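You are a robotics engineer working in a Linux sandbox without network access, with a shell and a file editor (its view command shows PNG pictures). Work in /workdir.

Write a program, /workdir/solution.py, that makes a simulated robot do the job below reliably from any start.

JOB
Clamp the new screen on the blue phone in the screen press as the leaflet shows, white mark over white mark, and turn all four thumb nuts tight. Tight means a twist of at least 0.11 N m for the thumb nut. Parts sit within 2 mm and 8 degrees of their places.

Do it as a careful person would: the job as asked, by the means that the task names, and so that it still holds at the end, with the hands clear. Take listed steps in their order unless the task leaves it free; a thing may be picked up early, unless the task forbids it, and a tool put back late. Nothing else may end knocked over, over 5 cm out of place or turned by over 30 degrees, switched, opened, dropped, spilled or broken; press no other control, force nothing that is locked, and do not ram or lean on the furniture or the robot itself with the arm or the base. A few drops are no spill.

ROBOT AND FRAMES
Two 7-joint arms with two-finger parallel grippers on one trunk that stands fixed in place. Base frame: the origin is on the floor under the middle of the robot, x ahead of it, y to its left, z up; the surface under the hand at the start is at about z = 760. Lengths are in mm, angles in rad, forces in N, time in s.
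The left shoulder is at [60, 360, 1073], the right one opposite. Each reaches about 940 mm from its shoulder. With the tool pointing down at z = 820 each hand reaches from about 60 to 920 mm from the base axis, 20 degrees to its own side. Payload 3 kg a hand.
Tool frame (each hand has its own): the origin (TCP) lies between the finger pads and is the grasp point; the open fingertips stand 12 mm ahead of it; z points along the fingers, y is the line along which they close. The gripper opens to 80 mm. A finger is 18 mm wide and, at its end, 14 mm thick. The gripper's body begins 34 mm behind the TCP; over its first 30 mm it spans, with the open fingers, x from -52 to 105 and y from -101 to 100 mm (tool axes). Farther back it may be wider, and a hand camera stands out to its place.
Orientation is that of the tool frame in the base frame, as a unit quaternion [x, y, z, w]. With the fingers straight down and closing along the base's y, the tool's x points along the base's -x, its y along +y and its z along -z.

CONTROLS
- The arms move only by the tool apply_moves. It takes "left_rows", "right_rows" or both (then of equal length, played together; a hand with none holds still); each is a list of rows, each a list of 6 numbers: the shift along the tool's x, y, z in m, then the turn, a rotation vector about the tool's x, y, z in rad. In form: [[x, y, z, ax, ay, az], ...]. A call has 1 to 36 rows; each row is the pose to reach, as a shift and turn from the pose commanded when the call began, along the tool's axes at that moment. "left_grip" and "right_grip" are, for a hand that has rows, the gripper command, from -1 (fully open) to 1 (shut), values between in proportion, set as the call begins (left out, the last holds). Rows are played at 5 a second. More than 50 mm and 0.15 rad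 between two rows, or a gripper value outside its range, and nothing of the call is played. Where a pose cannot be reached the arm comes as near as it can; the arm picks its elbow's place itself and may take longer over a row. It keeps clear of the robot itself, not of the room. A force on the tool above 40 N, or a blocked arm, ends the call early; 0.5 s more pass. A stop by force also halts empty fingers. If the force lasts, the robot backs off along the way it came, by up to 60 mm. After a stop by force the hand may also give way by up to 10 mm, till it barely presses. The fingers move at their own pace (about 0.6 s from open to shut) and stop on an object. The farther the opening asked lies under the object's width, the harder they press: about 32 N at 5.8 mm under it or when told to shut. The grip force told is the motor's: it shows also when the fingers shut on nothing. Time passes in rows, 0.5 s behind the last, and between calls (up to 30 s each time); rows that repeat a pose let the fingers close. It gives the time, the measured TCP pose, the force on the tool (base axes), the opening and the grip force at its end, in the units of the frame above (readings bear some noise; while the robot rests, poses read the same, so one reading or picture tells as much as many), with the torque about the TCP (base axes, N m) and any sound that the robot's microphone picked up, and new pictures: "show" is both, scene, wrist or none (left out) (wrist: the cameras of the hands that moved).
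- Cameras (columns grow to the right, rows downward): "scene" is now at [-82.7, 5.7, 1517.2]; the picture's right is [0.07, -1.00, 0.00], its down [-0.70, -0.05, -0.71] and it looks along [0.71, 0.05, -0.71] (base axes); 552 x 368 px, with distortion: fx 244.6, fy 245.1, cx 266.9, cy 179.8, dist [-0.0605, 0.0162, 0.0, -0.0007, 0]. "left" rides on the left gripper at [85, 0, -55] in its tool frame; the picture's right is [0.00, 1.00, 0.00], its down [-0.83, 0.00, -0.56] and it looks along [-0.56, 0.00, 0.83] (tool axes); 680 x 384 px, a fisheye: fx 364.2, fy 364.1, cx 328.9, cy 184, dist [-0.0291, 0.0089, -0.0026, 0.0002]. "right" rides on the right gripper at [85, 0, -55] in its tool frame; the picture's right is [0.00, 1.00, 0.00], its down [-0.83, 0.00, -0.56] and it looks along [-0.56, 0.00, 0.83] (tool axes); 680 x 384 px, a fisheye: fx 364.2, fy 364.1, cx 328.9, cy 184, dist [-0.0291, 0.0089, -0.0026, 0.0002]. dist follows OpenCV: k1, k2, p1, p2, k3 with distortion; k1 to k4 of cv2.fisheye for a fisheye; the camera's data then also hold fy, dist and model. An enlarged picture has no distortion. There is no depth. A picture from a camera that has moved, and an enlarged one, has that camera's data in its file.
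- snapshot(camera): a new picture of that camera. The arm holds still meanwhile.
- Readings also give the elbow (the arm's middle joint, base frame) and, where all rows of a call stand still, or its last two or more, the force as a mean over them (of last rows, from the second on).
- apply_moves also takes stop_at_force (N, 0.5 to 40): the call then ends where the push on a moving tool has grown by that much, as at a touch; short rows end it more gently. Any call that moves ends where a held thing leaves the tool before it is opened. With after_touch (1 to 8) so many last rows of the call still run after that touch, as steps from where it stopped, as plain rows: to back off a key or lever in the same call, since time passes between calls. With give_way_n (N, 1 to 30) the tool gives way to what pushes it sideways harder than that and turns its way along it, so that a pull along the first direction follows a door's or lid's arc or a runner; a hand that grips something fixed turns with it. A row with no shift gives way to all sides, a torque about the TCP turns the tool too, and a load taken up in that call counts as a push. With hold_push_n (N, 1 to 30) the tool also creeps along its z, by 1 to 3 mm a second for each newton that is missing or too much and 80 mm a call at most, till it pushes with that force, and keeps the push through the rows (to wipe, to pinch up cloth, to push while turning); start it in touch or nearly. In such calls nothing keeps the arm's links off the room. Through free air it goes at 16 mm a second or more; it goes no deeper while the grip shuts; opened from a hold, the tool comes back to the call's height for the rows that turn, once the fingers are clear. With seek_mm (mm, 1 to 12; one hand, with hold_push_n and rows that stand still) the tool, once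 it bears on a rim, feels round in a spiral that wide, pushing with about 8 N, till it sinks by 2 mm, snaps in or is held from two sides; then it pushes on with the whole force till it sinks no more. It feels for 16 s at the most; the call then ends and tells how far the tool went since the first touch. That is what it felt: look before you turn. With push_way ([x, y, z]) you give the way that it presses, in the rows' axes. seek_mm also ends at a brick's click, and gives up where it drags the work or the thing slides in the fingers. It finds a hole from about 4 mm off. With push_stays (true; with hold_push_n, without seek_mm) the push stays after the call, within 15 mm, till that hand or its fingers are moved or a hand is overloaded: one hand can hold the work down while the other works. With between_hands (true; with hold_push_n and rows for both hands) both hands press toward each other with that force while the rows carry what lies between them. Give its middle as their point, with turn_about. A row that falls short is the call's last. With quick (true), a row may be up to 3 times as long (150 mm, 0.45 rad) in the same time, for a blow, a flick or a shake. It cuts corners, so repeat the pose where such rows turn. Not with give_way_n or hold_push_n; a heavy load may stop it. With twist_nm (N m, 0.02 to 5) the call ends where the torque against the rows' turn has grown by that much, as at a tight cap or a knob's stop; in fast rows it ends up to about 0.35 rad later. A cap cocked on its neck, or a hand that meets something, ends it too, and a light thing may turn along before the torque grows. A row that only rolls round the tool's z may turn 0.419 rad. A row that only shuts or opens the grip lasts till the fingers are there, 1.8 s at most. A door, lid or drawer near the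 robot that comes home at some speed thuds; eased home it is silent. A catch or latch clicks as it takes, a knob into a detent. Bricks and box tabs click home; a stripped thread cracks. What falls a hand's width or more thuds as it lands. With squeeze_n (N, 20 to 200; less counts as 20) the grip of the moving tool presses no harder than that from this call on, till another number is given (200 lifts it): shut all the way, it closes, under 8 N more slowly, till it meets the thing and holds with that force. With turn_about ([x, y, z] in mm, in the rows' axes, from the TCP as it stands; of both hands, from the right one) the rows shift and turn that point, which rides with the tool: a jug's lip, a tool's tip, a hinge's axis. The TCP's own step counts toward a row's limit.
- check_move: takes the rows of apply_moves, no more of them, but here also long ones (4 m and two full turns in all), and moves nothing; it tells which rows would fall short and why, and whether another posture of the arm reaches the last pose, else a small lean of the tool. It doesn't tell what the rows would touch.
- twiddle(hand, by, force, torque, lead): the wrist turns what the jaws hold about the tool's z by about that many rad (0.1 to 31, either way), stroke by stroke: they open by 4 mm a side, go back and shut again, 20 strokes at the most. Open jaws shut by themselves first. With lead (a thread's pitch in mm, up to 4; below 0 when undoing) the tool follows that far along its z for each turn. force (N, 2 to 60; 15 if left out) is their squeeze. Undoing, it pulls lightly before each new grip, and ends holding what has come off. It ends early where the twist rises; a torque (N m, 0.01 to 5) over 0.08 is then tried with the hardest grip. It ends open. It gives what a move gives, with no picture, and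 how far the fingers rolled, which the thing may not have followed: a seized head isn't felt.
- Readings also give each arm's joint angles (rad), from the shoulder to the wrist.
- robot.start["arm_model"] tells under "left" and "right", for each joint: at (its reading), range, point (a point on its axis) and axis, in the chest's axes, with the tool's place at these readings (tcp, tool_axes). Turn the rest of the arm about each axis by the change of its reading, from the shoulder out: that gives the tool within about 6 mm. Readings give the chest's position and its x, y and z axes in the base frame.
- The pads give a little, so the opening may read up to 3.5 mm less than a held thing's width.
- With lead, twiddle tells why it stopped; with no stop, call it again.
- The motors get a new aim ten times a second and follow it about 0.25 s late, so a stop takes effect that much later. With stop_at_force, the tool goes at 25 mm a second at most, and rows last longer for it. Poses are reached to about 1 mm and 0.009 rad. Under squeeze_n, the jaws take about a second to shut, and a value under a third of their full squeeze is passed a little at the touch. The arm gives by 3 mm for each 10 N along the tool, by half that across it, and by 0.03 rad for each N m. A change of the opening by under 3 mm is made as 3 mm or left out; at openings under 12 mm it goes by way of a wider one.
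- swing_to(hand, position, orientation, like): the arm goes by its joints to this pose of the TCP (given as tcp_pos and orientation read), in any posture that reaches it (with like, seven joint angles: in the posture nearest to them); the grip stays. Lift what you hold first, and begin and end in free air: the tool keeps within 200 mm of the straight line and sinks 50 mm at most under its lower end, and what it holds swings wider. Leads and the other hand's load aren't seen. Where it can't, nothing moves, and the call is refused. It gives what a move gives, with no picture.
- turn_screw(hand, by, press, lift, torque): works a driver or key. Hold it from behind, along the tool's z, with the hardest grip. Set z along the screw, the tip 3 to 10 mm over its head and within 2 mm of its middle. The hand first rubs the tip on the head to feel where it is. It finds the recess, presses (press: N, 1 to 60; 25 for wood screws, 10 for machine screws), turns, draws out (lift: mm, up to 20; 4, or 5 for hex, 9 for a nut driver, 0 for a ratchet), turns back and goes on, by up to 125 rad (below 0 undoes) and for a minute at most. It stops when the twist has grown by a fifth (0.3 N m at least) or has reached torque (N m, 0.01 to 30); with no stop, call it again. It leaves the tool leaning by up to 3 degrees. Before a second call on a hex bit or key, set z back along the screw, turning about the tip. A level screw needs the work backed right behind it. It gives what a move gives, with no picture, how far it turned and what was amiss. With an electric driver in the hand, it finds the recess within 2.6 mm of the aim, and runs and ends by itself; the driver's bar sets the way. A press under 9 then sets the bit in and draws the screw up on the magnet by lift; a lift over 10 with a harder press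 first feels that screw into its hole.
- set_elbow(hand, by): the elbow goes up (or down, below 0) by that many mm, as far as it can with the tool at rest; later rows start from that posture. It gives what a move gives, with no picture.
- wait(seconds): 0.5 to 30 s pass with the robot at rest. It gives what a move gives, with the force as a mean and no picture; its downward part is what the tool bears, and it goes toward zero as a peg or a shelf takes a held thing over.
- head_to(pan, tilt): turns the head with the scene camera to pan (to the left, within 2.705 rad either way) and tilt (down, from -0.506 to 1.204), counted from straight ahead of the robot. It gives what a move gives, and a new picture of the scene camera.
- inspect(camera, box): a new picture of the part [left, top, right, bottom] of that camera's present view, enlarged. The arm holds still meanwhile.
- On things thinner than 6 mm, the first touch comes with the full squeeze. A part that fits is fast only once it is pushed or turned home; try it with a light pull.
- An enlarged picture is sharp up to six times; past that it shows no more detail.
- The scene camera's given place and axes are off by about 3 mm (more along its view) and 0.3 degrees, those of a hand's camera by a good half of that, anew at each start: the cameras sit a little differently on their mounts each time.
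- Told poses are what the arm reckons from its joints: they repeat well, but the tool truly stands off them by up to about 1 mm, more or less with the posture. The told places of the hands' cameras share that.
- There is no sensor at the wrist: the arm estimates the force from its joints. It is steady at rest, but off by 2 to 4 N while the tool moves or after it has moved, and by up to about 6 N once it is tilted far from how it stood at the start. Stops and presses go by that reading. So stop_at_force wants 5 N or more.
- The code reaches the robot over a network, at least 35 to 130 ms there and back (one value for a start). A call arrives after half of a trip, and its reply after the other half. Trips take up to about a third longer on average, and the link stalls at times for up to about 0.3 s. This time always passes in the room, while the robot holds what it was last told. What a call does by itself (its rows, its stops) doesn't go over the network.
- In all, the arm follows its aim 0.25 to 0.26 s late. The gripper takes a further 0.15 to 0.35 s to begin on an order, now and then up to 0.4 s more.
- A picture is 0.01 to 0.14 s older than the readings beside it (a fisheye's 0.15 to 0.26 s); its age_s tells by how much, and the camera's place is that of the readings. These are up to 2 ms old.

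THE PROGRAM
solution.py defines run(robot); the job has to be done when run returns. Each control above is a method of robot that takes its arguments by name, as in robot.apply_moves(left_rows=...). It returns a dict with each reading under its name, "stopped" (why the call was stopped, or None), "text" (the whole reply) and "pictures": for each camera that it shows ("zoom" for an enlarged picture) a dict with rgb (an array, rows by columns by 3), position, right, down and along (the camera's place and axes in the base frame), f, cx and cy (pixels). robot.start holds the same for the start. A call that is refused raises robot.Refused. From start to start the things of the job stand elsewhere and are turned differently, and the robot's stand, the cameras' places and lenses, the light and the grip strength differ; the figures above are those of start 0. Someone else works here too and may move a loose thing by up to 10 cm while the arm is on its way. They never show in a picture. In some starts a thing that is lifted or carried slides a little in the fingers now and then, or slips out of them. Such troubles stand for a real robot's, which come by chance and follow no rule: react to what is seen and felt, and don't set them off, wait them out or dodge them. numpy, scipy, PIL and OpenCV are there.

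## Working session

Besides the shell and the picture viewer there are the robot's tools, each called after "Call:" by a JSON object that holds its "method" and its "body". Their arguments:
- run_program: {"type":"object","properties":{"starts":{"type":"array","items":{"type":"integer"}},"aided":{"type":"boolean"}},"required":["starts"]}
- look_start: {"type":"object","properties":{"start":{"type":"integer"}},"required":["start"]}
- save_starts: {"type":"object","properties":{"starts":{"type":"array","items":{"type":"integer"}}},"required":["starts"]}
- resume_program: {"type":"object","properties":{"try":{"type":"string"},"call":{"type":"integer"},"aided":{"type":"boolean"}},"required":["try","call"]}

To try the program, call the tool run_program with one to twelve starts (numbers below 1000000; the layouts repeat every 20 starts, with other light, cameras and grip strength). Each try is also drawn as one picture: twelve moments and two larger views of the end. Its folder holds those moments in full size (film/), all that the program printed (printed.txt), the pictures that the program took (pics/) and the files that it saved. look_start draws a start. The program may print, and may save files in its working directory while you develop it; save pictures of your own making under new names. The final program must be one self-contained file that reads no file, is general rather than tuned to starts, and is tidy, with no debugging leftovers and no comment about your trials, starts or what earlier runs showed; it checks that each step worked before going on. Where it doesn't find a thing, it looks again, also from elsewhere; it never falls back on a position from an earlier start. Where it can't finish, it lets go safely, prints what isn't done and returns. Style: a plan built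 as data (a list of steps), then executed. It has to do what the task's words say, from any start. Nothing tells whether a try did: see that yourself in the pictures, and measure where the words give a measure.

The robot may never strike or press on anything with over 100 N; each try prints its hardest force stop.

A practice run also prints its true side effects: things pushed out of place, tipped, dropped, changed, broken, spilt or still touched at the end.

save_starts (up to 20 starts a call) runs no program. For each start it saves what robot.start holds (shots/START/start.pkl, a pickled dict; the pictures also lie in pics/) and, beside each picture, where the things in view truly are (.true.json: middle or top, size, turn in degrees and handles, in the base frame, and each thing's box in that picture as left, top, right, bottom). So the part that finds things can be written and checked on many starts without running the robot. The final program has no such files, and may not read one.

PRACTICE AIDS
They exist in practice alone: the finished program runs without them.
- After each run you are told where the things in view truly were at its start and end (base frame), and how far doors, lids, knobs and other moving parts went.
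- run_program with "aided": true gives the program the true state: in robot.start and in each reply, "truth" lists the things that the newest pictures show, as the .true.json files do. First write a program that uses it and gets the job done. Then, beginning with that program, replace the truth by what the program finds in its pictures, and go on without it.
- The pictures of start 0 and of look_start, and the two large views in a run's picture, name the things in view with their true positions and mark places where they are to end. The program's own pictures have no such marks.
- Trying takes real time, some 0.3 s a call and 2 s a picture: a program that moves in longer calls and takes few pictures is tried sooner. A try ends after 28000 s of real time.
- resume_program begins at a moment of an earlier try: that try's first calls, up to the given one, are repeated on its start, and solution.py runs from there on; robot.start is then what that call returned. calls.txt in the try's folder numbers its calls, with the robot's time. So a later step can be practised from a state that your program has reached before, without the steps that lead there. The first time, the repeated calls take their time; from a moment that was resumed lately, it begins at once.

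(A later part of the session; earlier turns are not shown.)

View /workdir/runs/002_start1/pics/000_left.png

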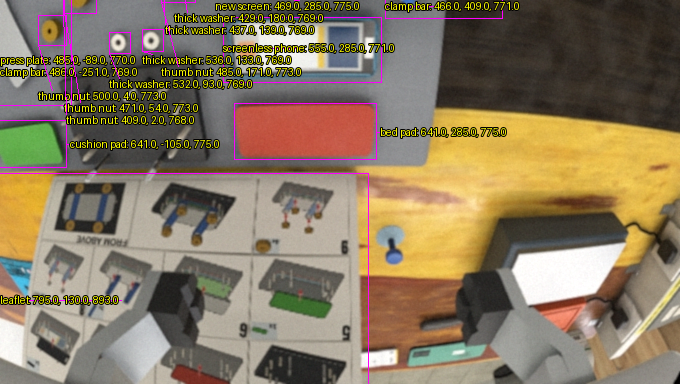

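```bash
cd /workdir; cat > lay.py <<'E'
import json,pickle,numpy as np
for s in range(20):
    T={}
    for c in ['scene','left','right']:
        for t in json.load(open(f'shots/{s}/pics/000_{c}.true.json'))['things']:
            T[(t['name'],tuple(t['centre']))]=t
    d=pickle.load(open(f'shots/{s}/start.pkl','rb'))
    print('== start',s,d['left_tcp_pos'],d['right_tcp_pos'],d['chest position'],d['head pan, tilt'])
    for k in sorted(T):
        t=T[k];print('  ',t['name'],t['centre'],t['yaw'],t['tilt'],t['foot_top_z'], t['size'] if s==1 or t['name'] not in('thick washer','thumb nut','clamp bar') else '', {a:b for a,b in t.items() if a not in('name','centre','yaw','tilt','foot_top_z','size','box')} or '')
E
python3 lay.py
python3 - <<'E'
from PIL import Image
ims=[Image.open(f'/workdir/shots/{s}/pics/000_scene.png') for s in range(20)]
W=Image.new('RGB',(552*4,368*5))
for i,m in enumerate(ims): W.paste(m,(552*(i%4),368*(i//4)))
W.save('/workdir/pics/scenes.png')
E
```

```text
== start 0 [561.3, 181.6, 1086.2] [546.5, -218.7, 1085.8] [-0.0, 0.1, 1073.0] [0.07, 0.782]
   bed pad [741.0, 235.0, 775.0] -90.0 0 [773.0, 778.0] [140.0, 59.0, 5.0] 
   clamp bar [687.0, 375.0, 770.0] -84.0 20 [760.0, 779.0]  
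   clamp bar [714.0, -294.0, 771.0] -39.0 7 [760.0, 781.0]  
   cushion pad [741.0, -155.0, 775.0] -90.0 0 [773.0, 778.0] [140.0, 59.0, 5.0] 
   job board [655.0, 40.0, 766.0] -90.0 0 [760.0, 773.0] [660.0, 270.0, 13.0] 
   new screen [569.0, 235.0, 775.0] -90.0 0 [773.0, 776.0] [136.0, 55.0, 4.0] 
   press plate [655.0, -155.0, 770.0] -90.0 0 [766.0, 774.0] [140.0, 59.0, 8.0] 
   screenless phone [655.0, 235.0, 771.0] -90.0 0 [766.0, 775.0] [140.0, 59.0, 9.0] 
   thick washer [524.0, 123.0, 769.0] -81.0 0 [766.0, 772.0]  
   thick washer [529.0, -115.0, 769.0] -17.0 0 [766.0, 772.0]  
   thick washer [581.0, -103.0, 769.0] 162.0 0 [766.0, 772.0]  
   thick washer [606.0, -9.0, 769.0] 14.0 0 [766.0, 772.0]  
   thumb nut [510.0, 232.0, 768.0] 8.0 7 [759.0, 777.0]  
   thumb nut [510.0, 306.0, 768.0] -180.0 7 [759.0, 776.0]  
   thumb nut [533.0, -62.0, 773.0] 36.0 0 [766.0, 780.0]  
   thumb nut [589.0, -165.0, 773.0] 59.0 0 [766.0, 780.0]  
== start 1 [564.4, 308.9, 1051.4] [559.9, -179.7, 1078.4] [0.0, -0.0, 1073.0] [0.183, 0.883]
   bed pad [641.0, 285.0, 775.0] -90.0 0 [773.0, 778.0] [140.0, 59.0, 5.0] 
   clamp bar [466.0, 409.0, 771.0] -129.0 0 [766.0, 776.0] [18.0, 108.0, 10.0] 
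   clamp bar [486.0, -251.0, 769.0] 116.0 8 [760.0, 779.0] [18.0, 108.0, 10.0] 
   cushion pad [641.0, -105.0, 775.0] -90.0 0 [773.0, 778.0] [140.0, 59.0, 5.0] 
   leaflet [795.0, 130.0, 893.0] -90.0 0 [760.0, 1025.0] [420.0, 193.0, 265.0] 
   new screen [469.0, 285.0, 775.0] -90.0 0 [773.0, 776.0] [136.0, 55.0, 4.0] 
   press plate [485.0, -89.0, 770.0] 23.0 0 [766.0, 774.0] [140.0, 59.0, 8.0] 
   screenless phone [555.0, 285.0, 771.0] -90.0 0 [766.0, 775.0] [140.0, 59.0, 9.0] 
   thick washer [429.0, 180.0, 769.0] -164.0 0 [766.0, 772.0] [18.0, 18.0, 6.0] 
   thick washer [437.0, 139.0, 769.0] 10.0 0 [766.0, 772.0] [18.0, 18.0, 6.0] 
   thick washer [532.0, 93.0, 769.0] -59.0 0 [766.0, 772.0] [18.0, 18.0, 6.0] 
   thick washer [536.0, 133.0, 769.0] 163.0 0 [766.0, 772.0] [18.0, 18.0, 6.0] 
   thumb nut [409.0, 2.0, 768.0] -107.0 7 [759.0, 777.0] [26.0, 26.0, 14.0] 
   thumb nut [471.0, 54.0, 773.0] 144.0 0 [766.0, 780.0] [26.0, 26.0, 14.0] 
   thumb nut [485.0, 171.0, 773.0] 35.0 0 [766.0, 780.0] [26.0, 26.0, 14.0] 
   thumb nut [500.0, 4.0, 773.0] 137.0 0 [766.0, 780.0] [26.0, 26.0, 14.0] 
== start 2 [625.3, 268.3, 1115.7] [640.2, -235.6, 1110.1] [-0.0, -0.0, 1073.2] [0.038, 0.92]
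   bed pad [591.0, 185.0, 775.0] -90.0 0 [773.0, 778.0] [140.0, 59.0, 5.0] 
   clamp bar [525.0, 292.0, 771.0] -90.0 0 [766.0, 776.0]  
   clamp bar [584.0, -331.0, 771.0] 57.0 0 [766.0, 776.0]  
   cushion pad [591.0, -205.0, 775.0] -90.0 0 [773.0, 778.0] [140.0, 59.0, 5.0] 
   new screen [419.0, 185.0, 775.0] -90.0 0 [773.0, 776.0] [136.0, 55.0, 4.0] 
   press plate [505.0, -205.0, 770.0] -90.0 0 [766.0, 774.0] [140.0, 59.0, 8.0] 
   screenless phone [505.0, 185.0, 771.0] -90.0 0 [766.0, 775.0] [140.0, 59.0, 9.0] 
   suction cup [750.0, 290.0, 781.0] 90.0 0 [760.0, 802.0] [38.0, 38.0, 42.0] 
   thick washer [363.0, -53.0, 766.0] 112.0 24 [759.0, 774.0]  
   thick washer [366.0, 15.0, 767.0] -109.0 32 [758.0, 776.0]  
   thick washer [440.0, 302.0, 769.0] 166.0 0 [766.0, 772.0]  
   thick washer [441.0, -128.0, 769.0] 171.0 0 [766.0, 772.0]  
   thumb nut [378.0, -173.0, 773.0] 147.0 0 [766.0, 780.0]  
   thumb nut [410.0, -86.0, 773.0] 1.0 0 [766.0, 780.0]  
   thumb nut [462.0, -41.0, 773.0] 113.0 0 [766.0, 780.0]  
   thumb nut [500.0, -305.0, 773.0] 2.0 0 [766.0, 780.0]  
== start 3 [522.8, 133.6, 1035.4] [524.0, -326.1, 1109.8] [0.0, -0.1, 1073.0] [-0.023, 0.819]
   bed pad [741.0, 235.0, 775.0] -90.0 0 [773.0, 778.0] [140.0, 59.0, 5.0] 
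   clamp bar [572.0, 350.0, 771.0] 66.0 0 [766.0, 776.0]  
   clamp bar [586.0, -267.0, 771.0] -78.0 0 [766.0, 776.0]  
   cushion pad [741.0, -155.0, 775.0] -90.0 0 [773.0, 778.0] [140.0, 59.0, 5.0] 
   job board [655.0, 40.0, 766.0] -90.0 0 [760.0, 773.0] [660.0, 270.0, 13.0] 
   new screen [569.0, 235.0, 775.0] -90.0 0 [773.0, 776.0] [136.0, 55.0, 4.0] 
   press plate [655.0, -155.0, 770.0] -90.0 0 [766.0, 774.0] [140.0, 59.0, 8.0] 
   screenless phone [655.0, 235.0, 771.0] -90.0 0 [766.0, 775.0] [140.0, 59.0, 9.0] 
   thick washer [506.0, 83.0, 763.0] 45.0 0 [760.0, 766.0]  
   thick washer [507.0, 173.0, 763.0] -8.0 0 [760.0, 766.0]  
   thick washer [625.0, -58.0, 769.0] 19.0 0 [766.0, 772.0]  
   thick washer [731.0, 380.0, 763.0] 29.0 0 [760.0, 766.0]  
   thumb nut [525.0, -186.0, 773.0] 102.0 0 [766.0, 780.0]  
   thumb nut [553.0, -98.0, 773.0] -149.0 0 [766.0, 780.0]  
   thumb nut [563.0, -48.0, 773.0] 147.0 0 [766.0, 780.0]  
   thumb nut [585.0, 80.0, 773.0] 102.0 0 [766.0, 780.0]  
== start 4 [613.7, 309.4, 1029.3] [583.0, -210.5, 1111.2] [-0.0, 0.0, 1072.9] [0.066, 0.838]
   bed pad [691.0, 285.0, 775.0] -90.0 0 [773.0, 778.0] [140.0, 59.0, 5.0] 
   clamp bar [602.0, 424.0, 771.0] 50.0 8 [760.0, 781.0]  
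   clamp bar [685.0, -226.0, 771.0] 78.0 0 [766.0, 776.0]  
   cushion pad [691.0, -105.0, 775.0] -90.0 0 [773.0, 778.0] [140.0, 59.0, 5.0] 
   new screen [519.0, 285.0, 775.0] -90.0 0 [773.0, 776.0] [136.0, 55.0, 4.0] 
   press plate [605.0, -105.0, 770.0] -90.0 0 [766.0, 774.0] [140.0, 59.0, 8.0] 
   screen press [667.0, 90.0, 801.0] -90.0 0 [766.0, 836.0] [176.0, 112.0, 70.0] 
   screenless phone [605.0, 285.0, 771.0] -90.0 0 [766.0, 775.0] [140.0, 59.0, 9.0] 
   thick washer [476.0, 163.0, 769.0] -170.0 0 [766.0, 772.0]  
   thick washer [483.0, -28.0, 769.0] 6.0 0 [766.0, 772.0]  
   thick washer [564.0, 142.0, 769.0] -58.0 0 [766.0, 772.0]  
   thick washer [570.0, 99.0, 769.0] 81.0 0 [766.0, 772.0]  
   thumb nut [462.0, 19.0, 769.0] 25.0 32 [754.0, 784.0]  
   thumb nut [506.0, -106.0, 773.0] 37.0 0 [766.0, 780.0]  
   thumb nut [514.0, 139.0, 773.0] -169.0 0 [766.0, 780.0]  
   thumb nut [519.0, 59.0, 773.0] 40.0 0 [766.0, 780.0]  
== start 5 [539.5, 228.8, 1013.2] [490.4, -185.3, 1017.8] [-0.1, -0.0, 1073.0] [0.101, 0.874]
   bed pad [641.0, 285.0, 775.0] -90.0 0 [773.0, 778.0] [140.0, 59.0, 5.0] 
   clamp bar [527.0, 413.0, 771.0] -45.0 0 [766.0, 776.0]  
   clamp bar [560.0, -232.0, 771.0] 51.0 0 [766.0, 776.0]  
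   cushion pad [641.0, -105.0, 775.0] -90.0 0 [773.0, 778.0] [140.0, 59.0, 5.0] 
   new screen [469.0, 285.0, 775.0] -90.0 0 [773.0, 776.0] [136.0, 55.0, 4.0] 
   press plate [555.0, -105.0, 770.0] -90.0 0 [766.0, 774.0] [140.0, 59.0, 8.0] 
   screen press [617.0, 90.0, 801.0] -90.0 0 [766.0, 836.0] [176.0, 112.0, 70.0] 
   screenless phone [555.0, 285.0, 771.0] -90.0 0 [766.0, 775.0] [140.0, 59.0, 9.0] 
   thick washer [407.0, 176.0, 763.0] -162.0 0 [760.0, 766.0]  
   thick washer [417.0, 373.0, 767.0] 22.0 36 [758.0, 777.0]  
   thick washer [428.0, 81.0, 769.0] 149.0 0 [766.0, 772.0]  
   thick washer [481.0, -76.0, 769.0] -28.0 0 [766.0, 772.0]  
   thumb nut [412.0, -111.0, 769.0] 93.0 35 [754.0, 785.0]  
   thumb nut [412.0, 263.0, 768.0] 154.0 8 [758.0, 777.0]  
   thumb nut [452.0, -188.0, 773.0] -69.0 0 [766.0, 780.0]  
   thumb nut [666.0, 417.0, 773.0] -156.0 0 [766.0, 780.0]  
== start 6 [532.6, 204.3, 1062.7] [472.2, -280.9, 1083.2] [-0.1, -0.0, 1072.9] [0.031, 0.881]
   bed pad [641.0, 185.0, 775.0] -90.0 0 [773.0, 778.0] [140.0, 59.0, 5.0] 
   clamp bar [458.0, -263.0, 771.0] -91.0 0 [766.0, 776.0]  
   clamp bar [616.0, 317.0, 771.0] 100.0 0 [766.0, 776.0]  
   cushion pad [641.0, -205.0, 775.0] -90.0 0 [773.0, 778.0] [140.0, 59.0, 5.0] 
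   new screen [469.0, 185.0, 775.0] -90.0 0 [773.0, 776.0] [136.0, 55.0, 4.0] 
   press plate [555.0, -205.0, 770.0] -90.0 0 [766.0, 774.0] [140.0, 59.0, 8.0] 
   screen press [617.0, -10.0, 801.0] -90.0 0 [766.0, 836.0] [176.0, 112.0, 70.0] 
   screenless phone [555.0, 185.0, 771.0] -90.0 0 [766.0, 775.0] [140.0, 59.0, 9.0] 
   thick washer [406.0, 64.0, 763.0] 52.0 0 [760.0, 766.0]  
   thick washer [426.0, -185.0, 769.0] -169.0 0 [766.0, 772.0]  
   thick washer [538.0, -32.0, 769.0] 6.0 0 [766.0, 772.0]  
   thick washer [567.0, -320.0, 769.0] 163.0 0 [766.0, 772.0]  
   thumb nut [409.0, 149.0, 768.0] 6.0 7 [759.0, 776.0]  
   thumb nut [414.0, -141.0, 770.0] 94.0 36 [756.0, 784.0]  
   thumb nut [430.0, -223.0, 773.0] 172.0 0 [766.0, 780.0]  
   thumb nut [478.0, -44.0, 773.0] 87.0 0 [766.0, 780.0]  
== start 7 [513.4, 328.5, 1089.6] [407.1, -51.8, 1074.0] [0.0, -0.0, 1073.3] [0.246, 0.902]
   bed pad [591.0, 335.0, 775.0] -90.0 0 [773.0, 778.0] [140.0, 59.0, 5.0] 
   clamp bar [525.0, 442.0, 771.0] -90.0 0 [766.0, 776.0]  
   clamp bar [604.0, -186.0, 771.0] 63.0 0 [766.0, 776.0]  
   cushion pad [591.0, -55.0, 775.0] -90.0 0 [773.0, 778.0] [140.0, 59.0, 5.0] 
   leaflet [745.0, 180.0, 893.0] -90.0 0 [760.0, 1025.0] [420.0, 193.0, 265.0] 
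   new screen [419.0, 335.0, 775.0] -90.0 0 [773.0, 776.0] [136.0, 55.0, 4.0] 
   press plate [405.0, 75.0, 770.0] 132.0 0 [766.0, 774.0] [140.0, 59.0, 8.0] 
   screenless phone [505.0, 335.0, 771.0] -90.0 0 [766.0, 775.0] [140.0, 59.0, 9.0] 
   thick washer [359.0, 263.0, 763.0] 120.0 0 [760.0, 766.0]  
   thick washer [396.0, -52.0, 769.0] 61.0 0 [766.0, 772.0]  
   thick washer [413.0, 213.0, 769.0] -96.0 0 [766.0, 772.0]  
   thick washer [446.0, -31.0, 769.0] -26.0 0 [766.0, 772.0]  
   thumb nut [364.0, 215.0, 770.0] 131.0 38 [754.0, 787.0]  
   thumb nut [416.0, -129.0, 773.0] -72.0 0 [766.0, 780.0]  
   thumb nut [432.0, 450.0, 773.0] 68.0 0 [766.0, 780.0]  
   thumb nut [509.0, 482.0, 768.0] -107.0 6 [759.0, 777.0]  
== start 8 [542.9, 203.8, 1040.9] [497.8, -227.3, 1090.2] [-0.1, 0.1, 1072.9] [0.155, 0.864]
   bed pad [641.0, 285.0, 775.0] -90.0 0 [773.0, 778.0] [140.0, 59.0, 5.0] 
   clamp bar [570.0, 430.0, 769.0] -82.0 14 [760.0, 777.0]  
   clamp bar [651.0, -244.0, 771.0] 164.0 6 [760.0, 781.0]  
   cushion pad [641.0, -105.0, 775.0] -90.0 0 [773.0, 778.0] [140.0, 59.0, 5.0] 
   new screen [469.0, 285.0, 775.0] -90.0 0 [773.0, 776.0] [136.0, 55.0, 4.0] 
   press plate [555.0, -105.0, 770.0] -90.0 0 [766.0, 774.0] [140.0, 59.0, 8.0] 
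   screen press [617.0, 90.0, 801.0] -90.0 0 [766.0, 836.0] [176.0, 112.0, 70.0] 
   screenless phone [555.0, 285.0, 771.0] -90.0 0 [766.0, 775.0] [140.0, 59.0, 9.0] 
   thick washer [445.0, -88.0, 769.0] -22.0 0 [766.0, 772.0]  
   thick washer [457.0, -13.0, 769.0] 131.0 0 [766.0, 772.0]  
   thick washer [478.0, -233.0, 769.0] -132.0 0 [766.0, 772.0]  
   thick washer [487.0, -114.0, 769.0] -41.0 0 [766.0, 772.0]  
   thumb nut [407.0, 56.0, 767.0] -141.0 0 [760.0, 774.0]  
   thumb nut [432.0, 141.0, 773.0] 35.0 0 [766.0, 780.0]  
   thumb nut [510.0, 63.0, 773.0] -90.0 0 [766.0, 780.0]  
   thumb nut [675.0, 398.0, 773.0] -5.0 0 [766.0, 780.0]  
== start 9 [495.8, 152.1, 1043.2] [516.6, -231.0, 1008.0] [0.0, 0.0, 1073.1] [0.063, 0.958]
   bed pad [541.0, 235.0, 775.0] -90.0 0 [773.0, 778.0] [140.0, 59.0, 5.0] 
   clamp bar [481.0, -295.0, 770.0] 164.0 6 [760.0, 781.0]  
   clamp bar [545.0, 375.0, 770.0] -40.0 7 [760.0, 781.0]  
   cushion pad [541.0, -155.0, 775.0] -90.0 0 [773.0, 778.0] [140.0, 59.0, 5.0] 
   leaflet [695.0, 80.0, 893.0] -90.0 0 [760.0, 1025.0] [420.0, 193.0, 265.0] 
   new screen [369.0, 235.0, 775.0] -90.0 0 [773.0, 776.0] [136.0, 55.0, 4.0] 
   press plate [337.0, -148.0, 770.0] -106.0 0 [766.0, 774.0] [140.0, 59.0, 8.0] 
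   screenless phone [455.0, 235.0, 771.0] -90.0 0 [766.0, 775.0] [140.0, 59.0, 9.0] 
   thick washer [316.0, 303.0, 767.0] -101.0 31 [759.0, 775.0]  
   thick washer [322.0, 103.0, 769.0] -90.0 0 [766.0, 772.0]  
   thick washer [330.0, 57.0, 769.0] -114.0 0 [766.0, 772.0]  
   thick washer [471.0, -123.0, 769.0] -46.0 0 [766.0, 772.0]  
   thumb nut [308.0, 211.0, 768.0] 88.0 6 [759.0, 776.0]  
   thumb nut [404.0, 80.0, 773.0] -100.0 0 [766.0, 780.0]  
   thumb nut [426.0, -6.0, 773.0] -69.0 0 [766.0, 780.0]  
   thumb nut [455.0, -189.0, 773.0] 29.0 0 [766.0, 780.0]  
== start 10 [511.2, 59.9, 1017.2] [423.5, -386.8, 1075.5] [0.0, -0.0, 1072.9] [-0.005, 0.948]
   bed pad [541.0, 135.0, 775.0] -90.0 0 [773.0, 778.0] [140.0, 59.0, 5.0] 
   clamp bar [450.0, 283.0, 769.0] -56.0 7 [760.0, 779.0]  
   clamp bar [577.0, -387.0, 771.0] -143.0 0 [766.0, 776.0]  
   cushion pad [541.0, -255.0, 775.0] -90.0 0 [773.0, 778.0] [140.0, 59.0, 5.0] 
   leaflet [695.0, -20.0, 893.0] -90.0 0 [760.0, 1025.0] [420.0, 193.0, 265.0] 
   new screen [369.0, 135.0, 775.0] -90.0 0 [773.0, 776.0] [136.0, 55.0, 4.0] 
   press plate [332.0, -279.0, 770.0] -99.0 0 [766.0, 774.0] [140.0, 59.0, 8.0] 
   screenless phone [455.0, 135.0, 771.0] -90.0 0 [766.0, 775.0] [140.0, 59.0, 9.0] 
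   thick washer [323.0, -70.0, 769.0] -111.0 0 [766.0, 772.0]  
   thick washer [386.0, -38.0, 769.0] 13.0 0 [766.0, 772.0]  
   thick washer [409.0, -216.0, 769.0] 136.0 0 [766.0, 772.0]  
   thick washer [472.0, -403.0, 763.0] 162.0 0 [760.0, 766.0]  
   thumb nut [312.0, 1.0, 769.0] -73.0 32 [754.0, 784.0]  
   thumb nut [410.0, -87.0, 773.0] -90.0 0 [766.0, 780.0]  
   thumb nut [410.0, 21.0, 773.0] -90.0 0 [766.0, 780.0]  
   thumb nut [422.0, -259.0, 773.0] 144.0 0 [766.0, 780.0]  
== start 11 [638.4, 190.6, 1067.4] [571.8, -239.1, 1028.7] [-0.1, -0.2, 1072.8] [0.026, 0.871]
   bed pad [641.0, 185.0, 775.0] -90.0 0 [773.0, 778.0] [140.0, 59.0, 5.0] 
   clamp bar [497.0, -324.0, 771.0] -84.0 0 [766.0, 776.0]  
   clamp bar [575.0, 292.0, 771.0] -90.0 0 [766.0, 776.0]  
   cushion pad [641.0, -205.0, 775.0] -90.0 0 [773.0, 778.0] [140.0, 59.0, 5.0] 
   leaflet [795.0, 30.0, 893.0] -90.0 0 [760.0, 1025.0] [420.0, 193.0, 265.0] 
   new screen [469.0, 185.0, 775.0] -90.0 0 [773.0, 776.0] [136.0, 55.0, 4.0] 
   press plate [555.0, -205.0, 770.0] -90.0 0 [766.0, 774.0] [140.0, 59.0, 8.0] 
   screenless phone [555.0, 185.0, 771.0] -90.0 0 [766.0, 775.0] [140.0, 59.0, 9.0] 
   thick washer [429.0, 74.0, 769.0] -64.0 0 [766.0, 772.0]  
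   thick washer [433.0, -190.0, 769.0] 139.0 0 [766.0, 772.0]  
   thick washer [447.0, -141.0, 769.0] 118.0 0 [766.0, 772.0]  
   thick washer [576.0, 331.0, 763.0] -81.0 0 [760.0, 766.0]  
   thumb nut [408.0, -24.0, 768.0] -109.0 6 [759.0, 777.0]  
   thumb nut [414.0, -237.0, 770.0] -60.0 38 [754.0, 787.0]  
   thumb nut [464.0, -14.0, 773.0] -62.0 0 [766.0, 780.0]  
   thumb nut [469.0, 304.0, 773.0] 55.0 0 [766.0, 780.0]  
== start 12 [536.2, 197.0, 1051.9] [534.3, -274.4, 1083.9] [0.2, -0.0, 1073.1] [0.131, 0.904]
   bed pad [641.0, 235.0, 775.0] -90.0 0 [773.0, 778.0] [140.0, 59.0, 5.0] 
   clamp bar [575.0, 342.0, 771.0] -90.0 0 [766.0, 776.0]  
   clamp bar [659.0, -267.0, 771.0] 99.0 0 [766.0, 776.0]  
   cushion pad [641.0, -155.0, 775.0] -90.0 0 [773.0, 778.0] [140.0, 59.0, 5.0] 
   new screen [469.0, 235.0, 775.0] -90.0 0 [773.0, 776.0] [136.0, 55.0, 4.0] 
   press plate [482.0, -150.0, 770.0] -158.0 0 [766.0, 774.0] [140.0, 59.0, 8.0] 
   screen press [617.0, 40.0, 801.0] -90.0 0 [766.0, 836.0] [176.0, 112.0, 70.0] 
   screenless phone [555.0, 235.0, 771.0] -90.0 0 [766.0, 775.0] [140.0, 59.0, 9.0] 
   thick washer [434.0, 92.0, 769.0] 149.0 0 [766.0, 772.0]  
   thick washer [453.0, 17.0, 769.0] -111.0 0 [766.0, 772.0]  
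   thick washer [482.0, -278.0, 769.0] -102.0 0 [766.0, 772.0]  
   thick washer [559.0, -275.0, 769.0] -170.0 0 [766.0, 772.0]  
   thumb nut [410.0, 236.0, 768.0] 74.0 7 [759.0, 777.0]  
   thumb nut [412.0, -50.0, 770.0] 47.0 30 [754.0, 785.0]  
   thumb nut [460.0, 136.0, 773.0] -84.0 0 [766.0, 780.0]  
   thumb nut [510.0, 67.0, 773.0] -90.0 0 [766.0, 780.0]  
== start 13 [481.3, 60.4, 1034.7] [386.7, -349.1, 1048.4] [0.1, 0.1, 1073.0] [-0.073, 0.888]
   bed pad [591.0, 135.0, 775.0] -90.0 0 [773.0, 778.0] [140.0, 59.0, 5.0] 
   clamp bar [507.0, 245.0, 771.0] -98.0 0 [766.0, 776.0]  
   clamp bar [596.0, -391.0, 771.0] -3.0 6 [760.0, 782.0]  
   cushion pad [591.0, -255.0, 775.0] -90.0 0 [773.0, 778.0] [140.0, 59.0, 5.0] 
   job board [505.0, -60.0, 766.0] -90.0 0 [760.0, 773.0] [660.0, 270.0, 13.0] 
   new screen [419.0, 135.0, 775.0] -90.0 0 [773.0, 776.0] [136.0, 55.0, 4.0] 
   press plate [397.0, -237.0, 770.0] 99.0 0 [766.0, 774.0] [140.0, 59.0, 8.0] 
   screenless phone [505.0, 135.0, 771.0] -90.0 0 [766.0, 775.0] [140.0, 59.0, 9.0] 
   thick washer [416.0, 248.0, 769.0] -162.0 0 [766.0, 772.0]  
   thick washer [430.0, 35.0, 769.0] 18.0 0 [766.0, 772.0]  
   thick washer [483.0, 14.0, 769.0] -112.0 0 [766.0, 772.0]  
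   thick washer [647.0, -274.0, 766.0] 1.0 23 [760.0, 773.0]  
   thumb nut [411.0, -368.0, 773.0] -141.0 0 [766.0, 780.0]  
   thumb nut [472.0, -238.0, 773.0] -170.0 0 [766.0, 780.0]  
   thumb nut [496.0, -325.0, 773.0] -6.0 0 [766.0, 780.0]  
   thumb nut [521.0, -249.0, 773.0] -154.0 0 [766.0, 780.0]  
== start 14 [606.5, 135.3, 1061.9] [569.8, -356.0, 1031.8] [-0.0, 0.1, 1073.0] [-0.038, 0.836]
   bed pad [691.0, 185.0, 775.0] -90.0 0 [773.0, 778.0] [140.0, 59.0, 5.0] 
   clamp bar [620.0, 331.0, 769.0] 100.0 12 [760.0, 778.0]  
   clamp bar [660.0, -318.0, 771.0] -110.0 0 [766.0, 776.0]  
   cushion pad [691.0, -205.0, 775.0] -90.0 0 [773.0, 778.0] [140.0, 59.0, 5.0] 
   new screen [519.0, 185.0, 775.0] -90.0 0 [773.0, 776.0] [136.0, 55.0, 4.0] 
   press plate [605.0, -205.0, 770.0] -90.0 0 [766.0, 774.0] [140.0, 59.0, 8.0] 
   screen press [667.0, -10.0, 801.0] -90.0 0 [766.0, 836.0] [176.0, 112.0, 70.0] 
   screenless phone [605.0, 185.0, 771.0] -90.0 0 [766.0, 775.0] [140.0, 59.0, 9.0] 
   thick washer [464.0, -157.0, 766.0] 28.0 25 [758.0, 774.0]  
   thick washer [513.0, -229.0, 769.0] 51.0 0 [766.0, 772.0]  
   thick washer [517.0, -157.0, 769.0] -178.0 0 [766.0, 772.0]  
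   thick washer [526.0, -320.0, 769.0] -24.0 0 [766.0, 772.0]  
   thumb nut [463.0, 70.0, 770.0] -157.0 36 [754.0, 785.0]  
   thumb nut [517.0, 6.0, 773.0] -149.0 0 [766.0, 780.0]  
   thumb nut [560.0, 71.0, 773.0] -90.0 0 [766.0, 780.0]  
   thumb nut [570.0, -14.0, 773.0] 150.0 0 [766.0, 780.0]  
== start 15 [528.5, 363.5, 1035.7] [593.9, -201.3, 1034.9] [-0.0, 0.0, 1073.0] [0.051, 0.838]
   bed pad [641.0, 335.0, 775.0] -90.0 0 [773.0, 778.0] [140.0, 59.0, 5.0] 
   clamp bar [530.0, -167.0, 771.0] 93.0 0 [766.0, 776.0]  
   clamp bar [626.0, 472.0, 771.0] -147.0 7 [760.0, 782.0]  
   cushion pad [641.0, -55.0, 775.0] -90.0 0 [773.0, 778.0] [140.0, 59.0, 5.0] 
   job board [555.0, 140.0, 766.0] -90.0 0 [760.0, 773.0] [660.0, 270.0, 13.0] 
   new screen [469.0, 335.0, 775.0] -90.0 0 [773.0, 776.0] [136.0, 55.0, 4.0] 
   press plate [555.0, -55.0, 770.0] -90.0 0 [766.0, 774.0] [140.0, 59.0, 8.0] 
   screenless phone [555.0, 335.0, 771.0] -90.0 0 [766.0, 775.0] [140.0, 59.0, 9.0] 
   thick washer [417.0, 190.0, 767.0] -52.0 33 [758.0, 777.0]  
   thick washer [452.0, -28.0, 769.0] -153.0 0 [766.0, 772.0]  
   thick washer [496.0, 439.0, 769.0] -100.0 0 [766.0, 772.0]  
   thick washer [513.0, 48.0, 769.0] 61.0 0 [766.0, 772.0]  
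   thumb nut [434.0, 58.0, 773.0] -84.0 0 [766.0, 780.0]  
   thumb nut [447.0, -119.0, 773.0] -29.0 0 [766.0, 780.0]  
   thumb nut [449.0, 115.0, 773.0] -130.0 0 [766.0, 780.0]  
   thumb nut [497.0, 207.0, 773.0] -54.0 0 [766.0, 780.0]  
== start 16 [505.2, 264.1, 1034.0] [570.5, -150.1, 1106.6] [-0.1, -0.1, 1073.1] [0.12, 0.834]
   bed pad [691.0, 285.0, 775.0] -90.0 0 [773.0, 778.0] [140.0, 59.0, 5.0] 
   clamp bar [526.0, -217.0, 771.0] 170.0 0 [766.0, 776.0]  
   clamp bar [691.0, 414.0, 771.0] 73.0 0 [766.0, 776.0]  
   cushion pad [691.0, -105.0, 775.0] -90.0 0 [773.0, 778.0] [140.0, 59.0, 5.0] 
   job board [605.0, 90.0, 766.0] -90.0 0 [760.0, 773.0] [660.0, 270.0, 13.0] 
   new screen [519.0, 285.0, 775.0] -90.0 0 [773.0, 776.0] [136.0, 55.0, 4.0] 
   press plate [605.0, -105.0, 770.0] -90.0 0 [766.0, 774.0] [140.0, 59.0, 8.0] 
   screenless phone [605.0, 285.0, 771.0] -90.0 0 [766.0, 775.0] [140.0, 59.0, 9.0] 
   thick washer [467.0, 17.0, 768.0] 2.0 36 [760.0, 776.0]  
   thick washer [542.0, 164.0, 769.0] 162.0 0 [766.0, 772.0]  
   thick washer [576.0, 70.0, 769.0] 11.0 0 [766.0, 772.0]  
   thick washer [722.0, -252.0, 763.0] -79.0 0 [760.0, 766.0]  
   thumb nut [462.0, 124.0, 768.0] -15.0 8 [759.0, 777.0]  
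   thumb nut [520.0, -32.0, 773.0] -86.0 0 [766.0, 780.0]  
   thumb nut [522.0, -99.0, 773.0] -126.0 0 [766.0, 780.0]  
   thumb nut [560.0, 9.0, 773.0] -90.0 0 [766.0, 780.0]  
== start 17 [596.9, 198.9, 1115.3] [590.3, -341.7, 1070.4] [0.1, -0.0, 1073.2] [-0.091, 0.902]
   bed pad [641.0, 185.0, 775.0] -90.0 0 [773.0, 778.0] [140.0, 59.0, 5.0] 
   clamp bar [443.0, -161.0, 771.0] 55.0 0 [766.0, 776.0]  
   clamp bar [661.0, 293.0, 771.0] -103.0 0 [766.0, 776.0]  
   cushion pad [641.0, -205.0, 775.0] -90.0 0 [773.0, 778.0] [140.0, 59.0, 5.0] 
   leaflet [795.0, 30.0, 893.0] -90.0 0 [760.0, 1025.0] [420.0, 193.0, 265.0] 
   new screen [469.0, 185.0, 775.0] -90.0 0 [773.0, 776.0] [136.0, 55.0, 4.0] 
   press plate [555.0, -205.0, 770.0] -90.0 0 [766.0, 774.0] [140.0, 59.0, 8.0] 
   screenless phone [555.0, 185.0, 771.0] -90.0 0 [766.0, 775.0] [140.0, 59.0, 9.0] 
   thick washer [433.0, -238.0, 769.0] 81.0 0 [766.0, 772.0]  
   thick washer [471.0, -270.0, 769.0] -18.0 0 [766.0, 772.0]  
   thick washer [532.0, 82.0, 769.0] -59.0 0 [766.0, 772.0]  
   thick washer [549.0, 301.0, 769.0] 143.0 0 [766.0, 772.0]  
   thumb nut [408.0, -38.0, 768.0] -164.0 6 [759.0, 776.0]  
   thumb nut [411.0, 139.0, 768.0] 47.0 8 [759.0, 777.0]  
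   thumb nut [463.0, -89.0, 773.0] -122.0 0 [766.0, 780.0]  
   thumb nut [578.0, -327.0, 773.0] 34.0 0 [766.0, 780.0]  
== start 18 [538.5, 212.4, 1058.9] [547.3, -272.2, 1103.5] [0.1, 0.1, 1073.0] [0.18, 0.899]
   bed pad [641.0, 285.0, 775.0] -90.0 0 [773.0, 778.0] [140.0, 59.0, 5.0] 
   clamp bar [488.0, 424.0, 771.0] 0.0 6 [760.0, 781.0]  
   clamp bar [588.0, -239.0, 771.0] -137.0 0 [766.0, 776.0]  
   cushion pad [641.0, -105.0, 775.0] -90.0 0 [773.0, 778.0] [140.0, 59.0, 5.0] 
   new screen [469.0, 285.0, 775.0] -90.0 0 [773.0, 776.0] [136.0, 55.0, 4.0] 
   press plate [555.0, -105.0, 770.0] -90.0 0 [766.0, 774.0] [140.0, 59.0, 8.0] 
   screen press [617.0, 90.0, 801.0] -90.0 0 [766.0, 836.0] [176.0, 112.0, 70.0] 
   screenless phone [555.0, 285.0, 771.0] -90.0 0 [766.0, 775.0] [140.0, 59.0, 9.0] 
   thick washer [427.0, 158.0, 769.0] -58.0 0 [766.0, 772.0]  
   thick washer [527.0, 185.0, 769.0] 173.0 0 [766.0, 772.0]  
   thick washer [528.0, 76.0, 769.0] -96.0 0 [766.0, 772.0]  
   thick washer [701.0, -207.0, 763.0] 127.0 0 [760.0, 766.0]  
   thumb nut [408.0, -98.0, 768.0] -146.0 6 [759.0, 777.0]  
   thumb nut [473.0, -100.0, 773.0] 66.0 0 [766.0, 780.0]  
   thumb nut [481.0, -168.0, 773.0] -151.0 0 [766.0, 780.0]  
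   thumb nut [484.0, -9.0, 773.0] -155.0 0 [766.0, 780.0]  
== start 19 [538.2, 146.4, 1066.4] [473.9, -239.7, 1116.0] [0.2, 0.0, 1073.2] [-0.052, 0.841]
   bed pad [691.0, 235.0, 775.0] -90.0 0 [773.0, 778.0] [140.0, 59.0, 5.0] 
   clamp bar [649.0, 353.0, 771.0] -89.0 0 [766.0, 776.0]  
   clamp bar [689.0, -302.0, 770.0] 8.0 5 [760.0, 780.0]  
   cushion pad [691.0, -155.0, 775.0] -90.0 0 [773.0, 778.0] [140.0, 59.0, 5.0] 
   job board [605.0, 40.0, 766.0] -90.0 0 [760.0, 773.0] [660.0, 270.0, 13.0] 
   new screen [519.0, 235.0, 775.0] -90.0 0 [773.0, 776.0] [136.0, 55.0, 4.0] 
   press plate [605.0, -155.0, 770.0] -90.0 0 [766.0, 774.0] [140.0, 59.0, 8.0] 
   screenless phone [605.0, 235.0, 771.0] -90.0 0 [766.0, 775.0] [140.0, 59.0, 9.0] 
   thick washer [458.0, -111.0, 763.0] -168.0 0 [760.0, 766.0]  
   thick washer [467.0, 266.0, 768.0] 89.0 37 [760.0, 776.0]  
   thick washer [503.0, 106.0, 769.0] 107.0 0 [766.0, 772.0]  
   thick washer [537.0, -82.0, 769.0] 155.0 0 [766.0, 772.0]  
   thumb nut [473.0, -70.0, 773.0] -149.0 0 [766.0, 780.0]  
   thumb nut [519.0, -282.0, 773.0] 52.0 0 [766.0, 780.0]  
   thumb nut [538.0, -182.0, 773.0] 10.0 0 [766.0, 780.0]  
   thumb nut [564.0, 4.0, 773.0] 71.0 0 [766.0, 780.0]  
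```

View /workdir/pics/scenes.png

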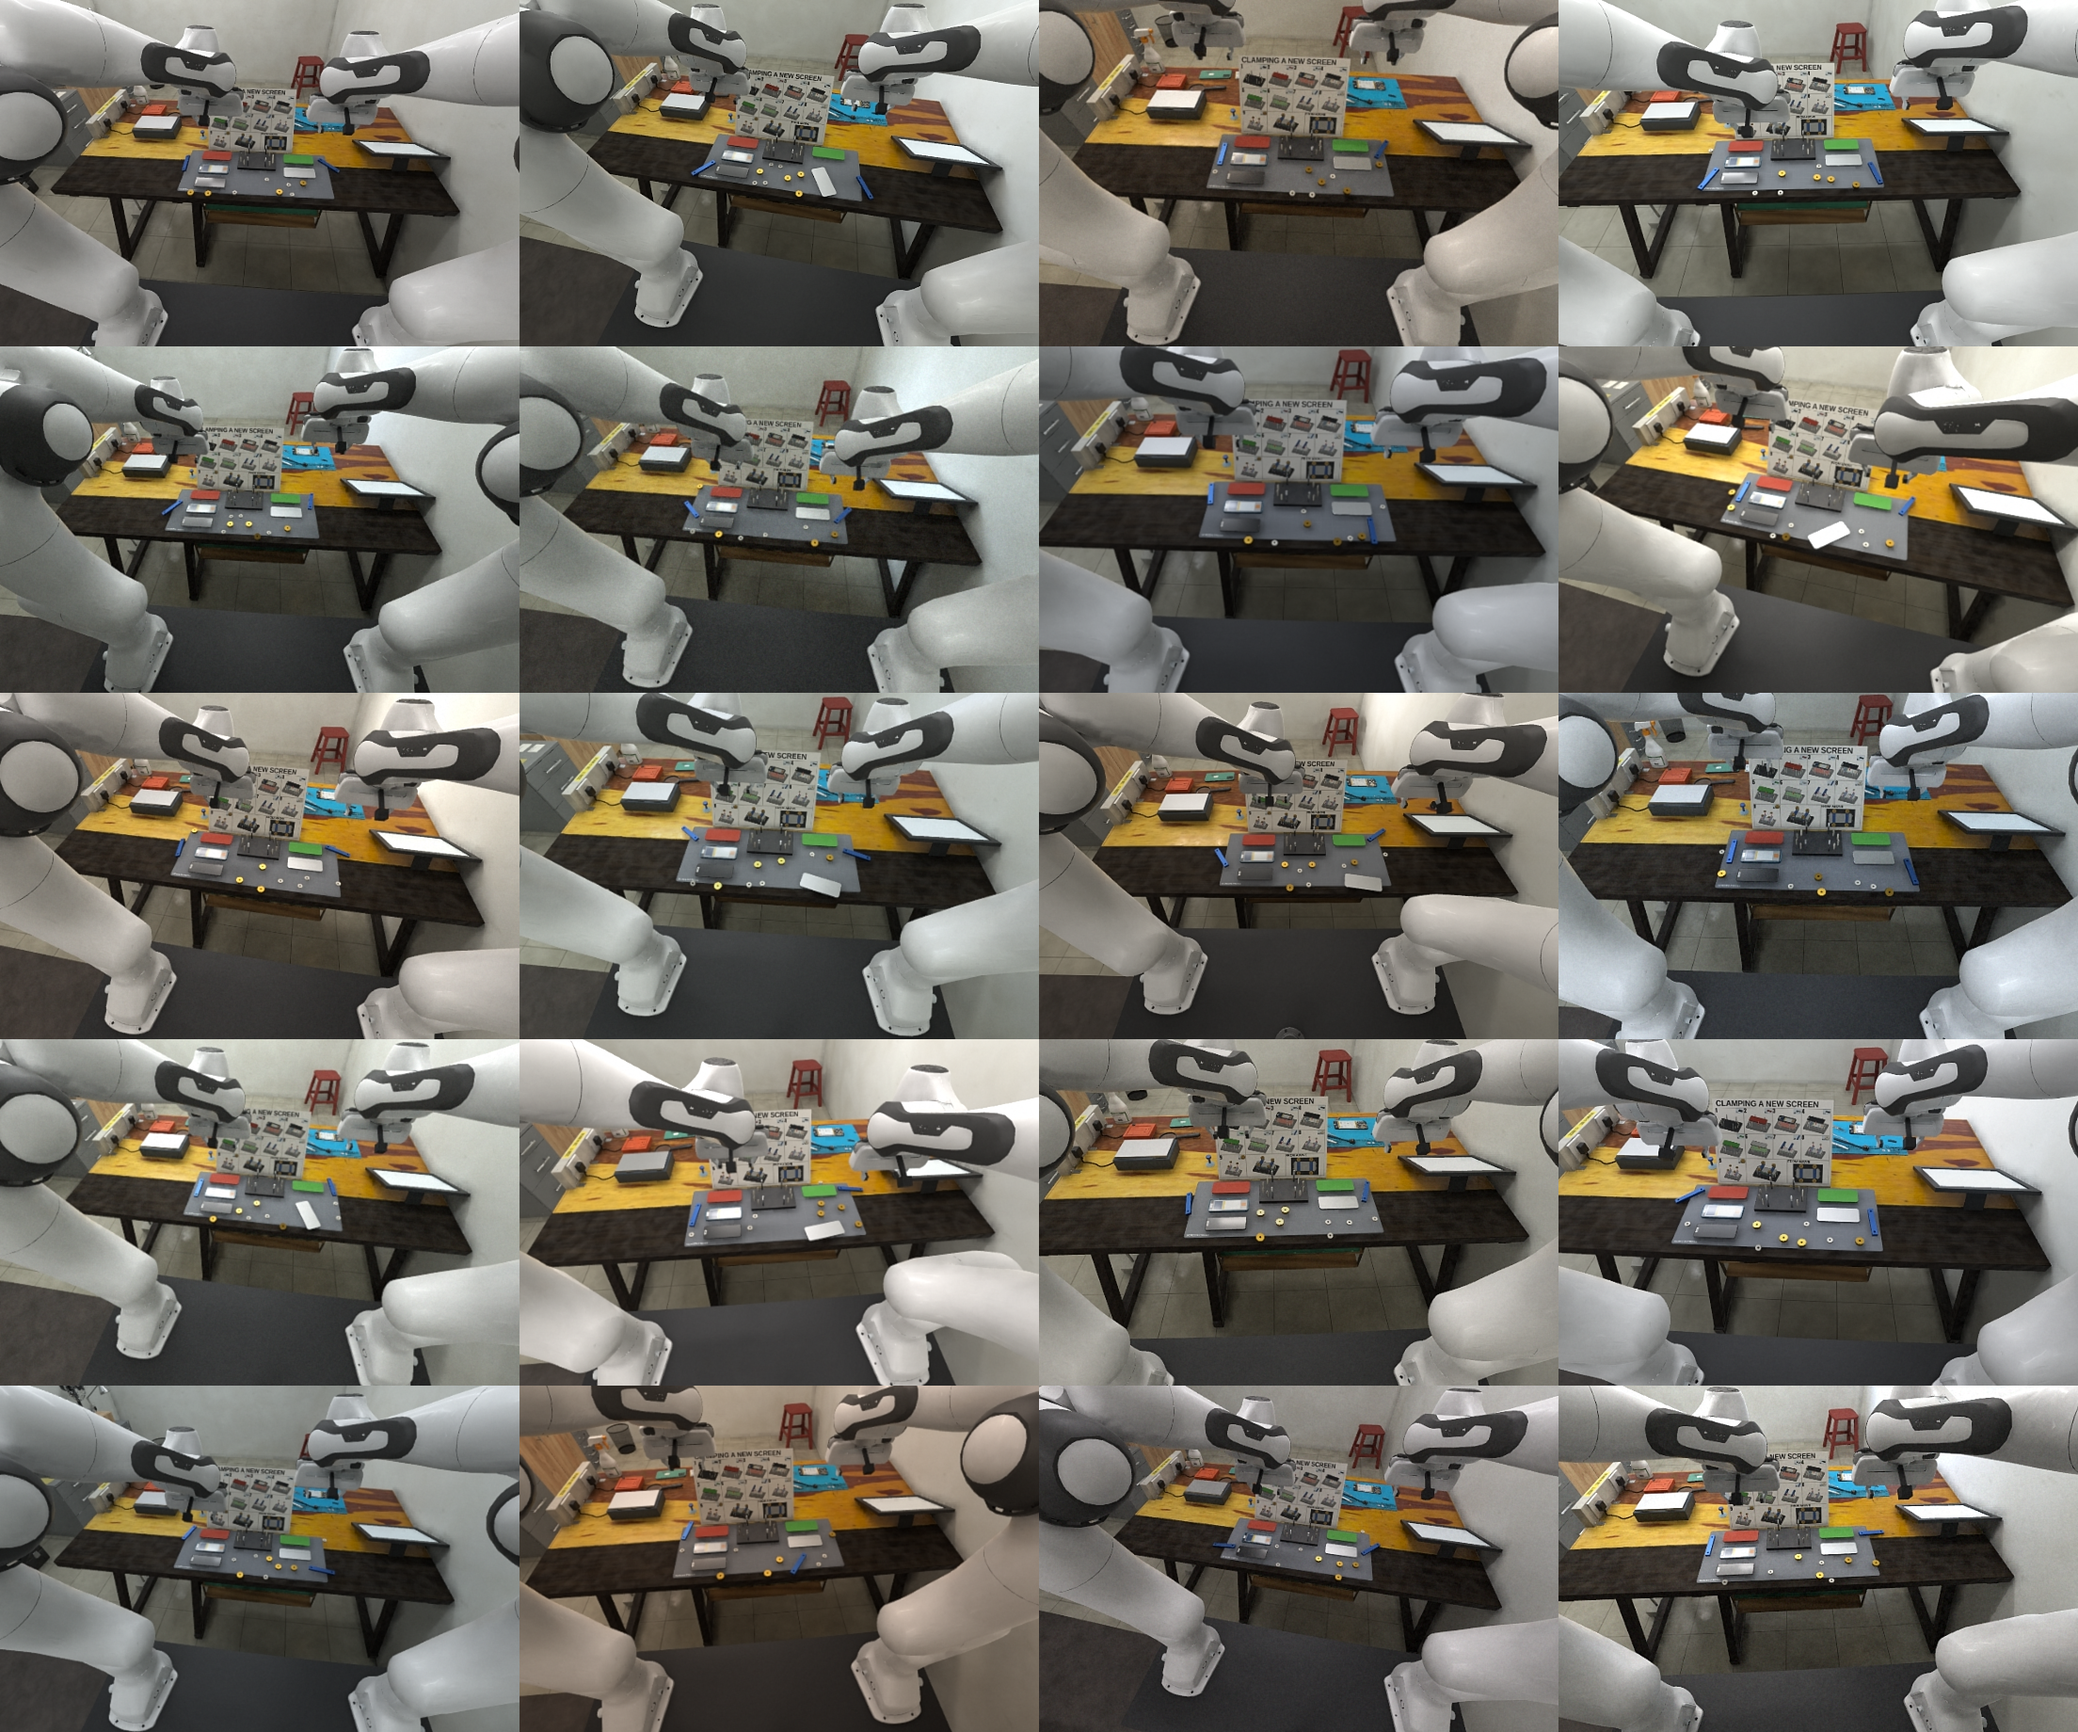

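```bash
cd /workdir; cat > base.py <<'E'
import numpy as np, cv2, json, pickle
from PIL import Image
from scipy.spatial.transform import Rotation as Rot
DOWN=np.array([[-1.,0,0],[0,1,0],[0,0,-1]])
def Rz(a): return Rot.from_rotvec([0,0,a]).as_matrix()
def Ry(a): return Rot.from_rotvec([0,a,0]).as_matrix()
def Rx(a): return Rot.from_rotvec([a,0,0]).as_matrix()
class Arm:
    def __init__(s,robot,side):
        s.r=robot;s.side=side;st=robot.start
        s.p=np.array(st[side+'_tcp_pos'],float);s.R=Rot.from_quat(st[side+'_orientation']).as_matrix()
    def go(s,p,R=None,step=45,astep=0.14,**kw):
        p=np.array(p,float);R=s.R if R is None else R
        d=s.R.T@(p-s.p);w=Rot.from_matrix(s.R.T@R).as_rotvec()
        n=max(1,int(np.ceil(max(np.linalg.norm(d)/step,np.linalg.norm(w)/astep))))
        rows=[list(d*k/n/1000)+list(w*k/n) for k in range(1,n+1)]
        a={s.side+'_rows':rows}
        if 'grip' in kw: a[s.side+'_grip']=kw.pop('grip')
        o=s.r.apply_moves(**a,**kw)
        s.p=p;s.R=R
        if o['stopped']:
            print('stopped',o['stopped']);s.p=np.array(o[s.side+'_tcp_pos'],float);s.R=Rot.from_quat(o[s.side+'_orientation']).as_matrix()
        return o
def save(name,pic):
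    Image.fromarray(pic['rgb']).save(name+'.png');pickle.dump(pic,open(name+'.pkl','wb'))
E
cat base.py > solution.py; cat >> solution.py <<'E'
def run(robot):
    print(robot.start.get('truth'))
    o=robot.inspect(camera='scene',box=[205,55,345,160]); print(o['text']); print({k:(v if k!='rgb' else v.shape) for k,v in o['pictures']['zoom'].items()})
    L=Arm(robot,'left');Rr=Arm(robot,'right')
    Rr.go([500,-350,1080])
    o=L.go([560,30,960],Ry(-0.6)@DOWN,show='wrist');print(o['text'])
    robot.inspect(camera='left',box=[170,0,500,220])
    robot.inspect(camera='left',box=[170,160,500,384])
    o=L.go([560,30,1040],Ry(-0.6)@DOWN,show='wrist')
    robot.inspect(camera='left',box=[170,0,500,220])
    o=L.go([540,-10,900],DOWN,show='wrist')
    robot.inspect(camera='left',box=[200,50,460,250])
    o=L.go([480,185,880],DOWN,show='wrist')
    robot.inspect(camera='left',box=[180,0,480,250])
E
```

```text
(no output)
```

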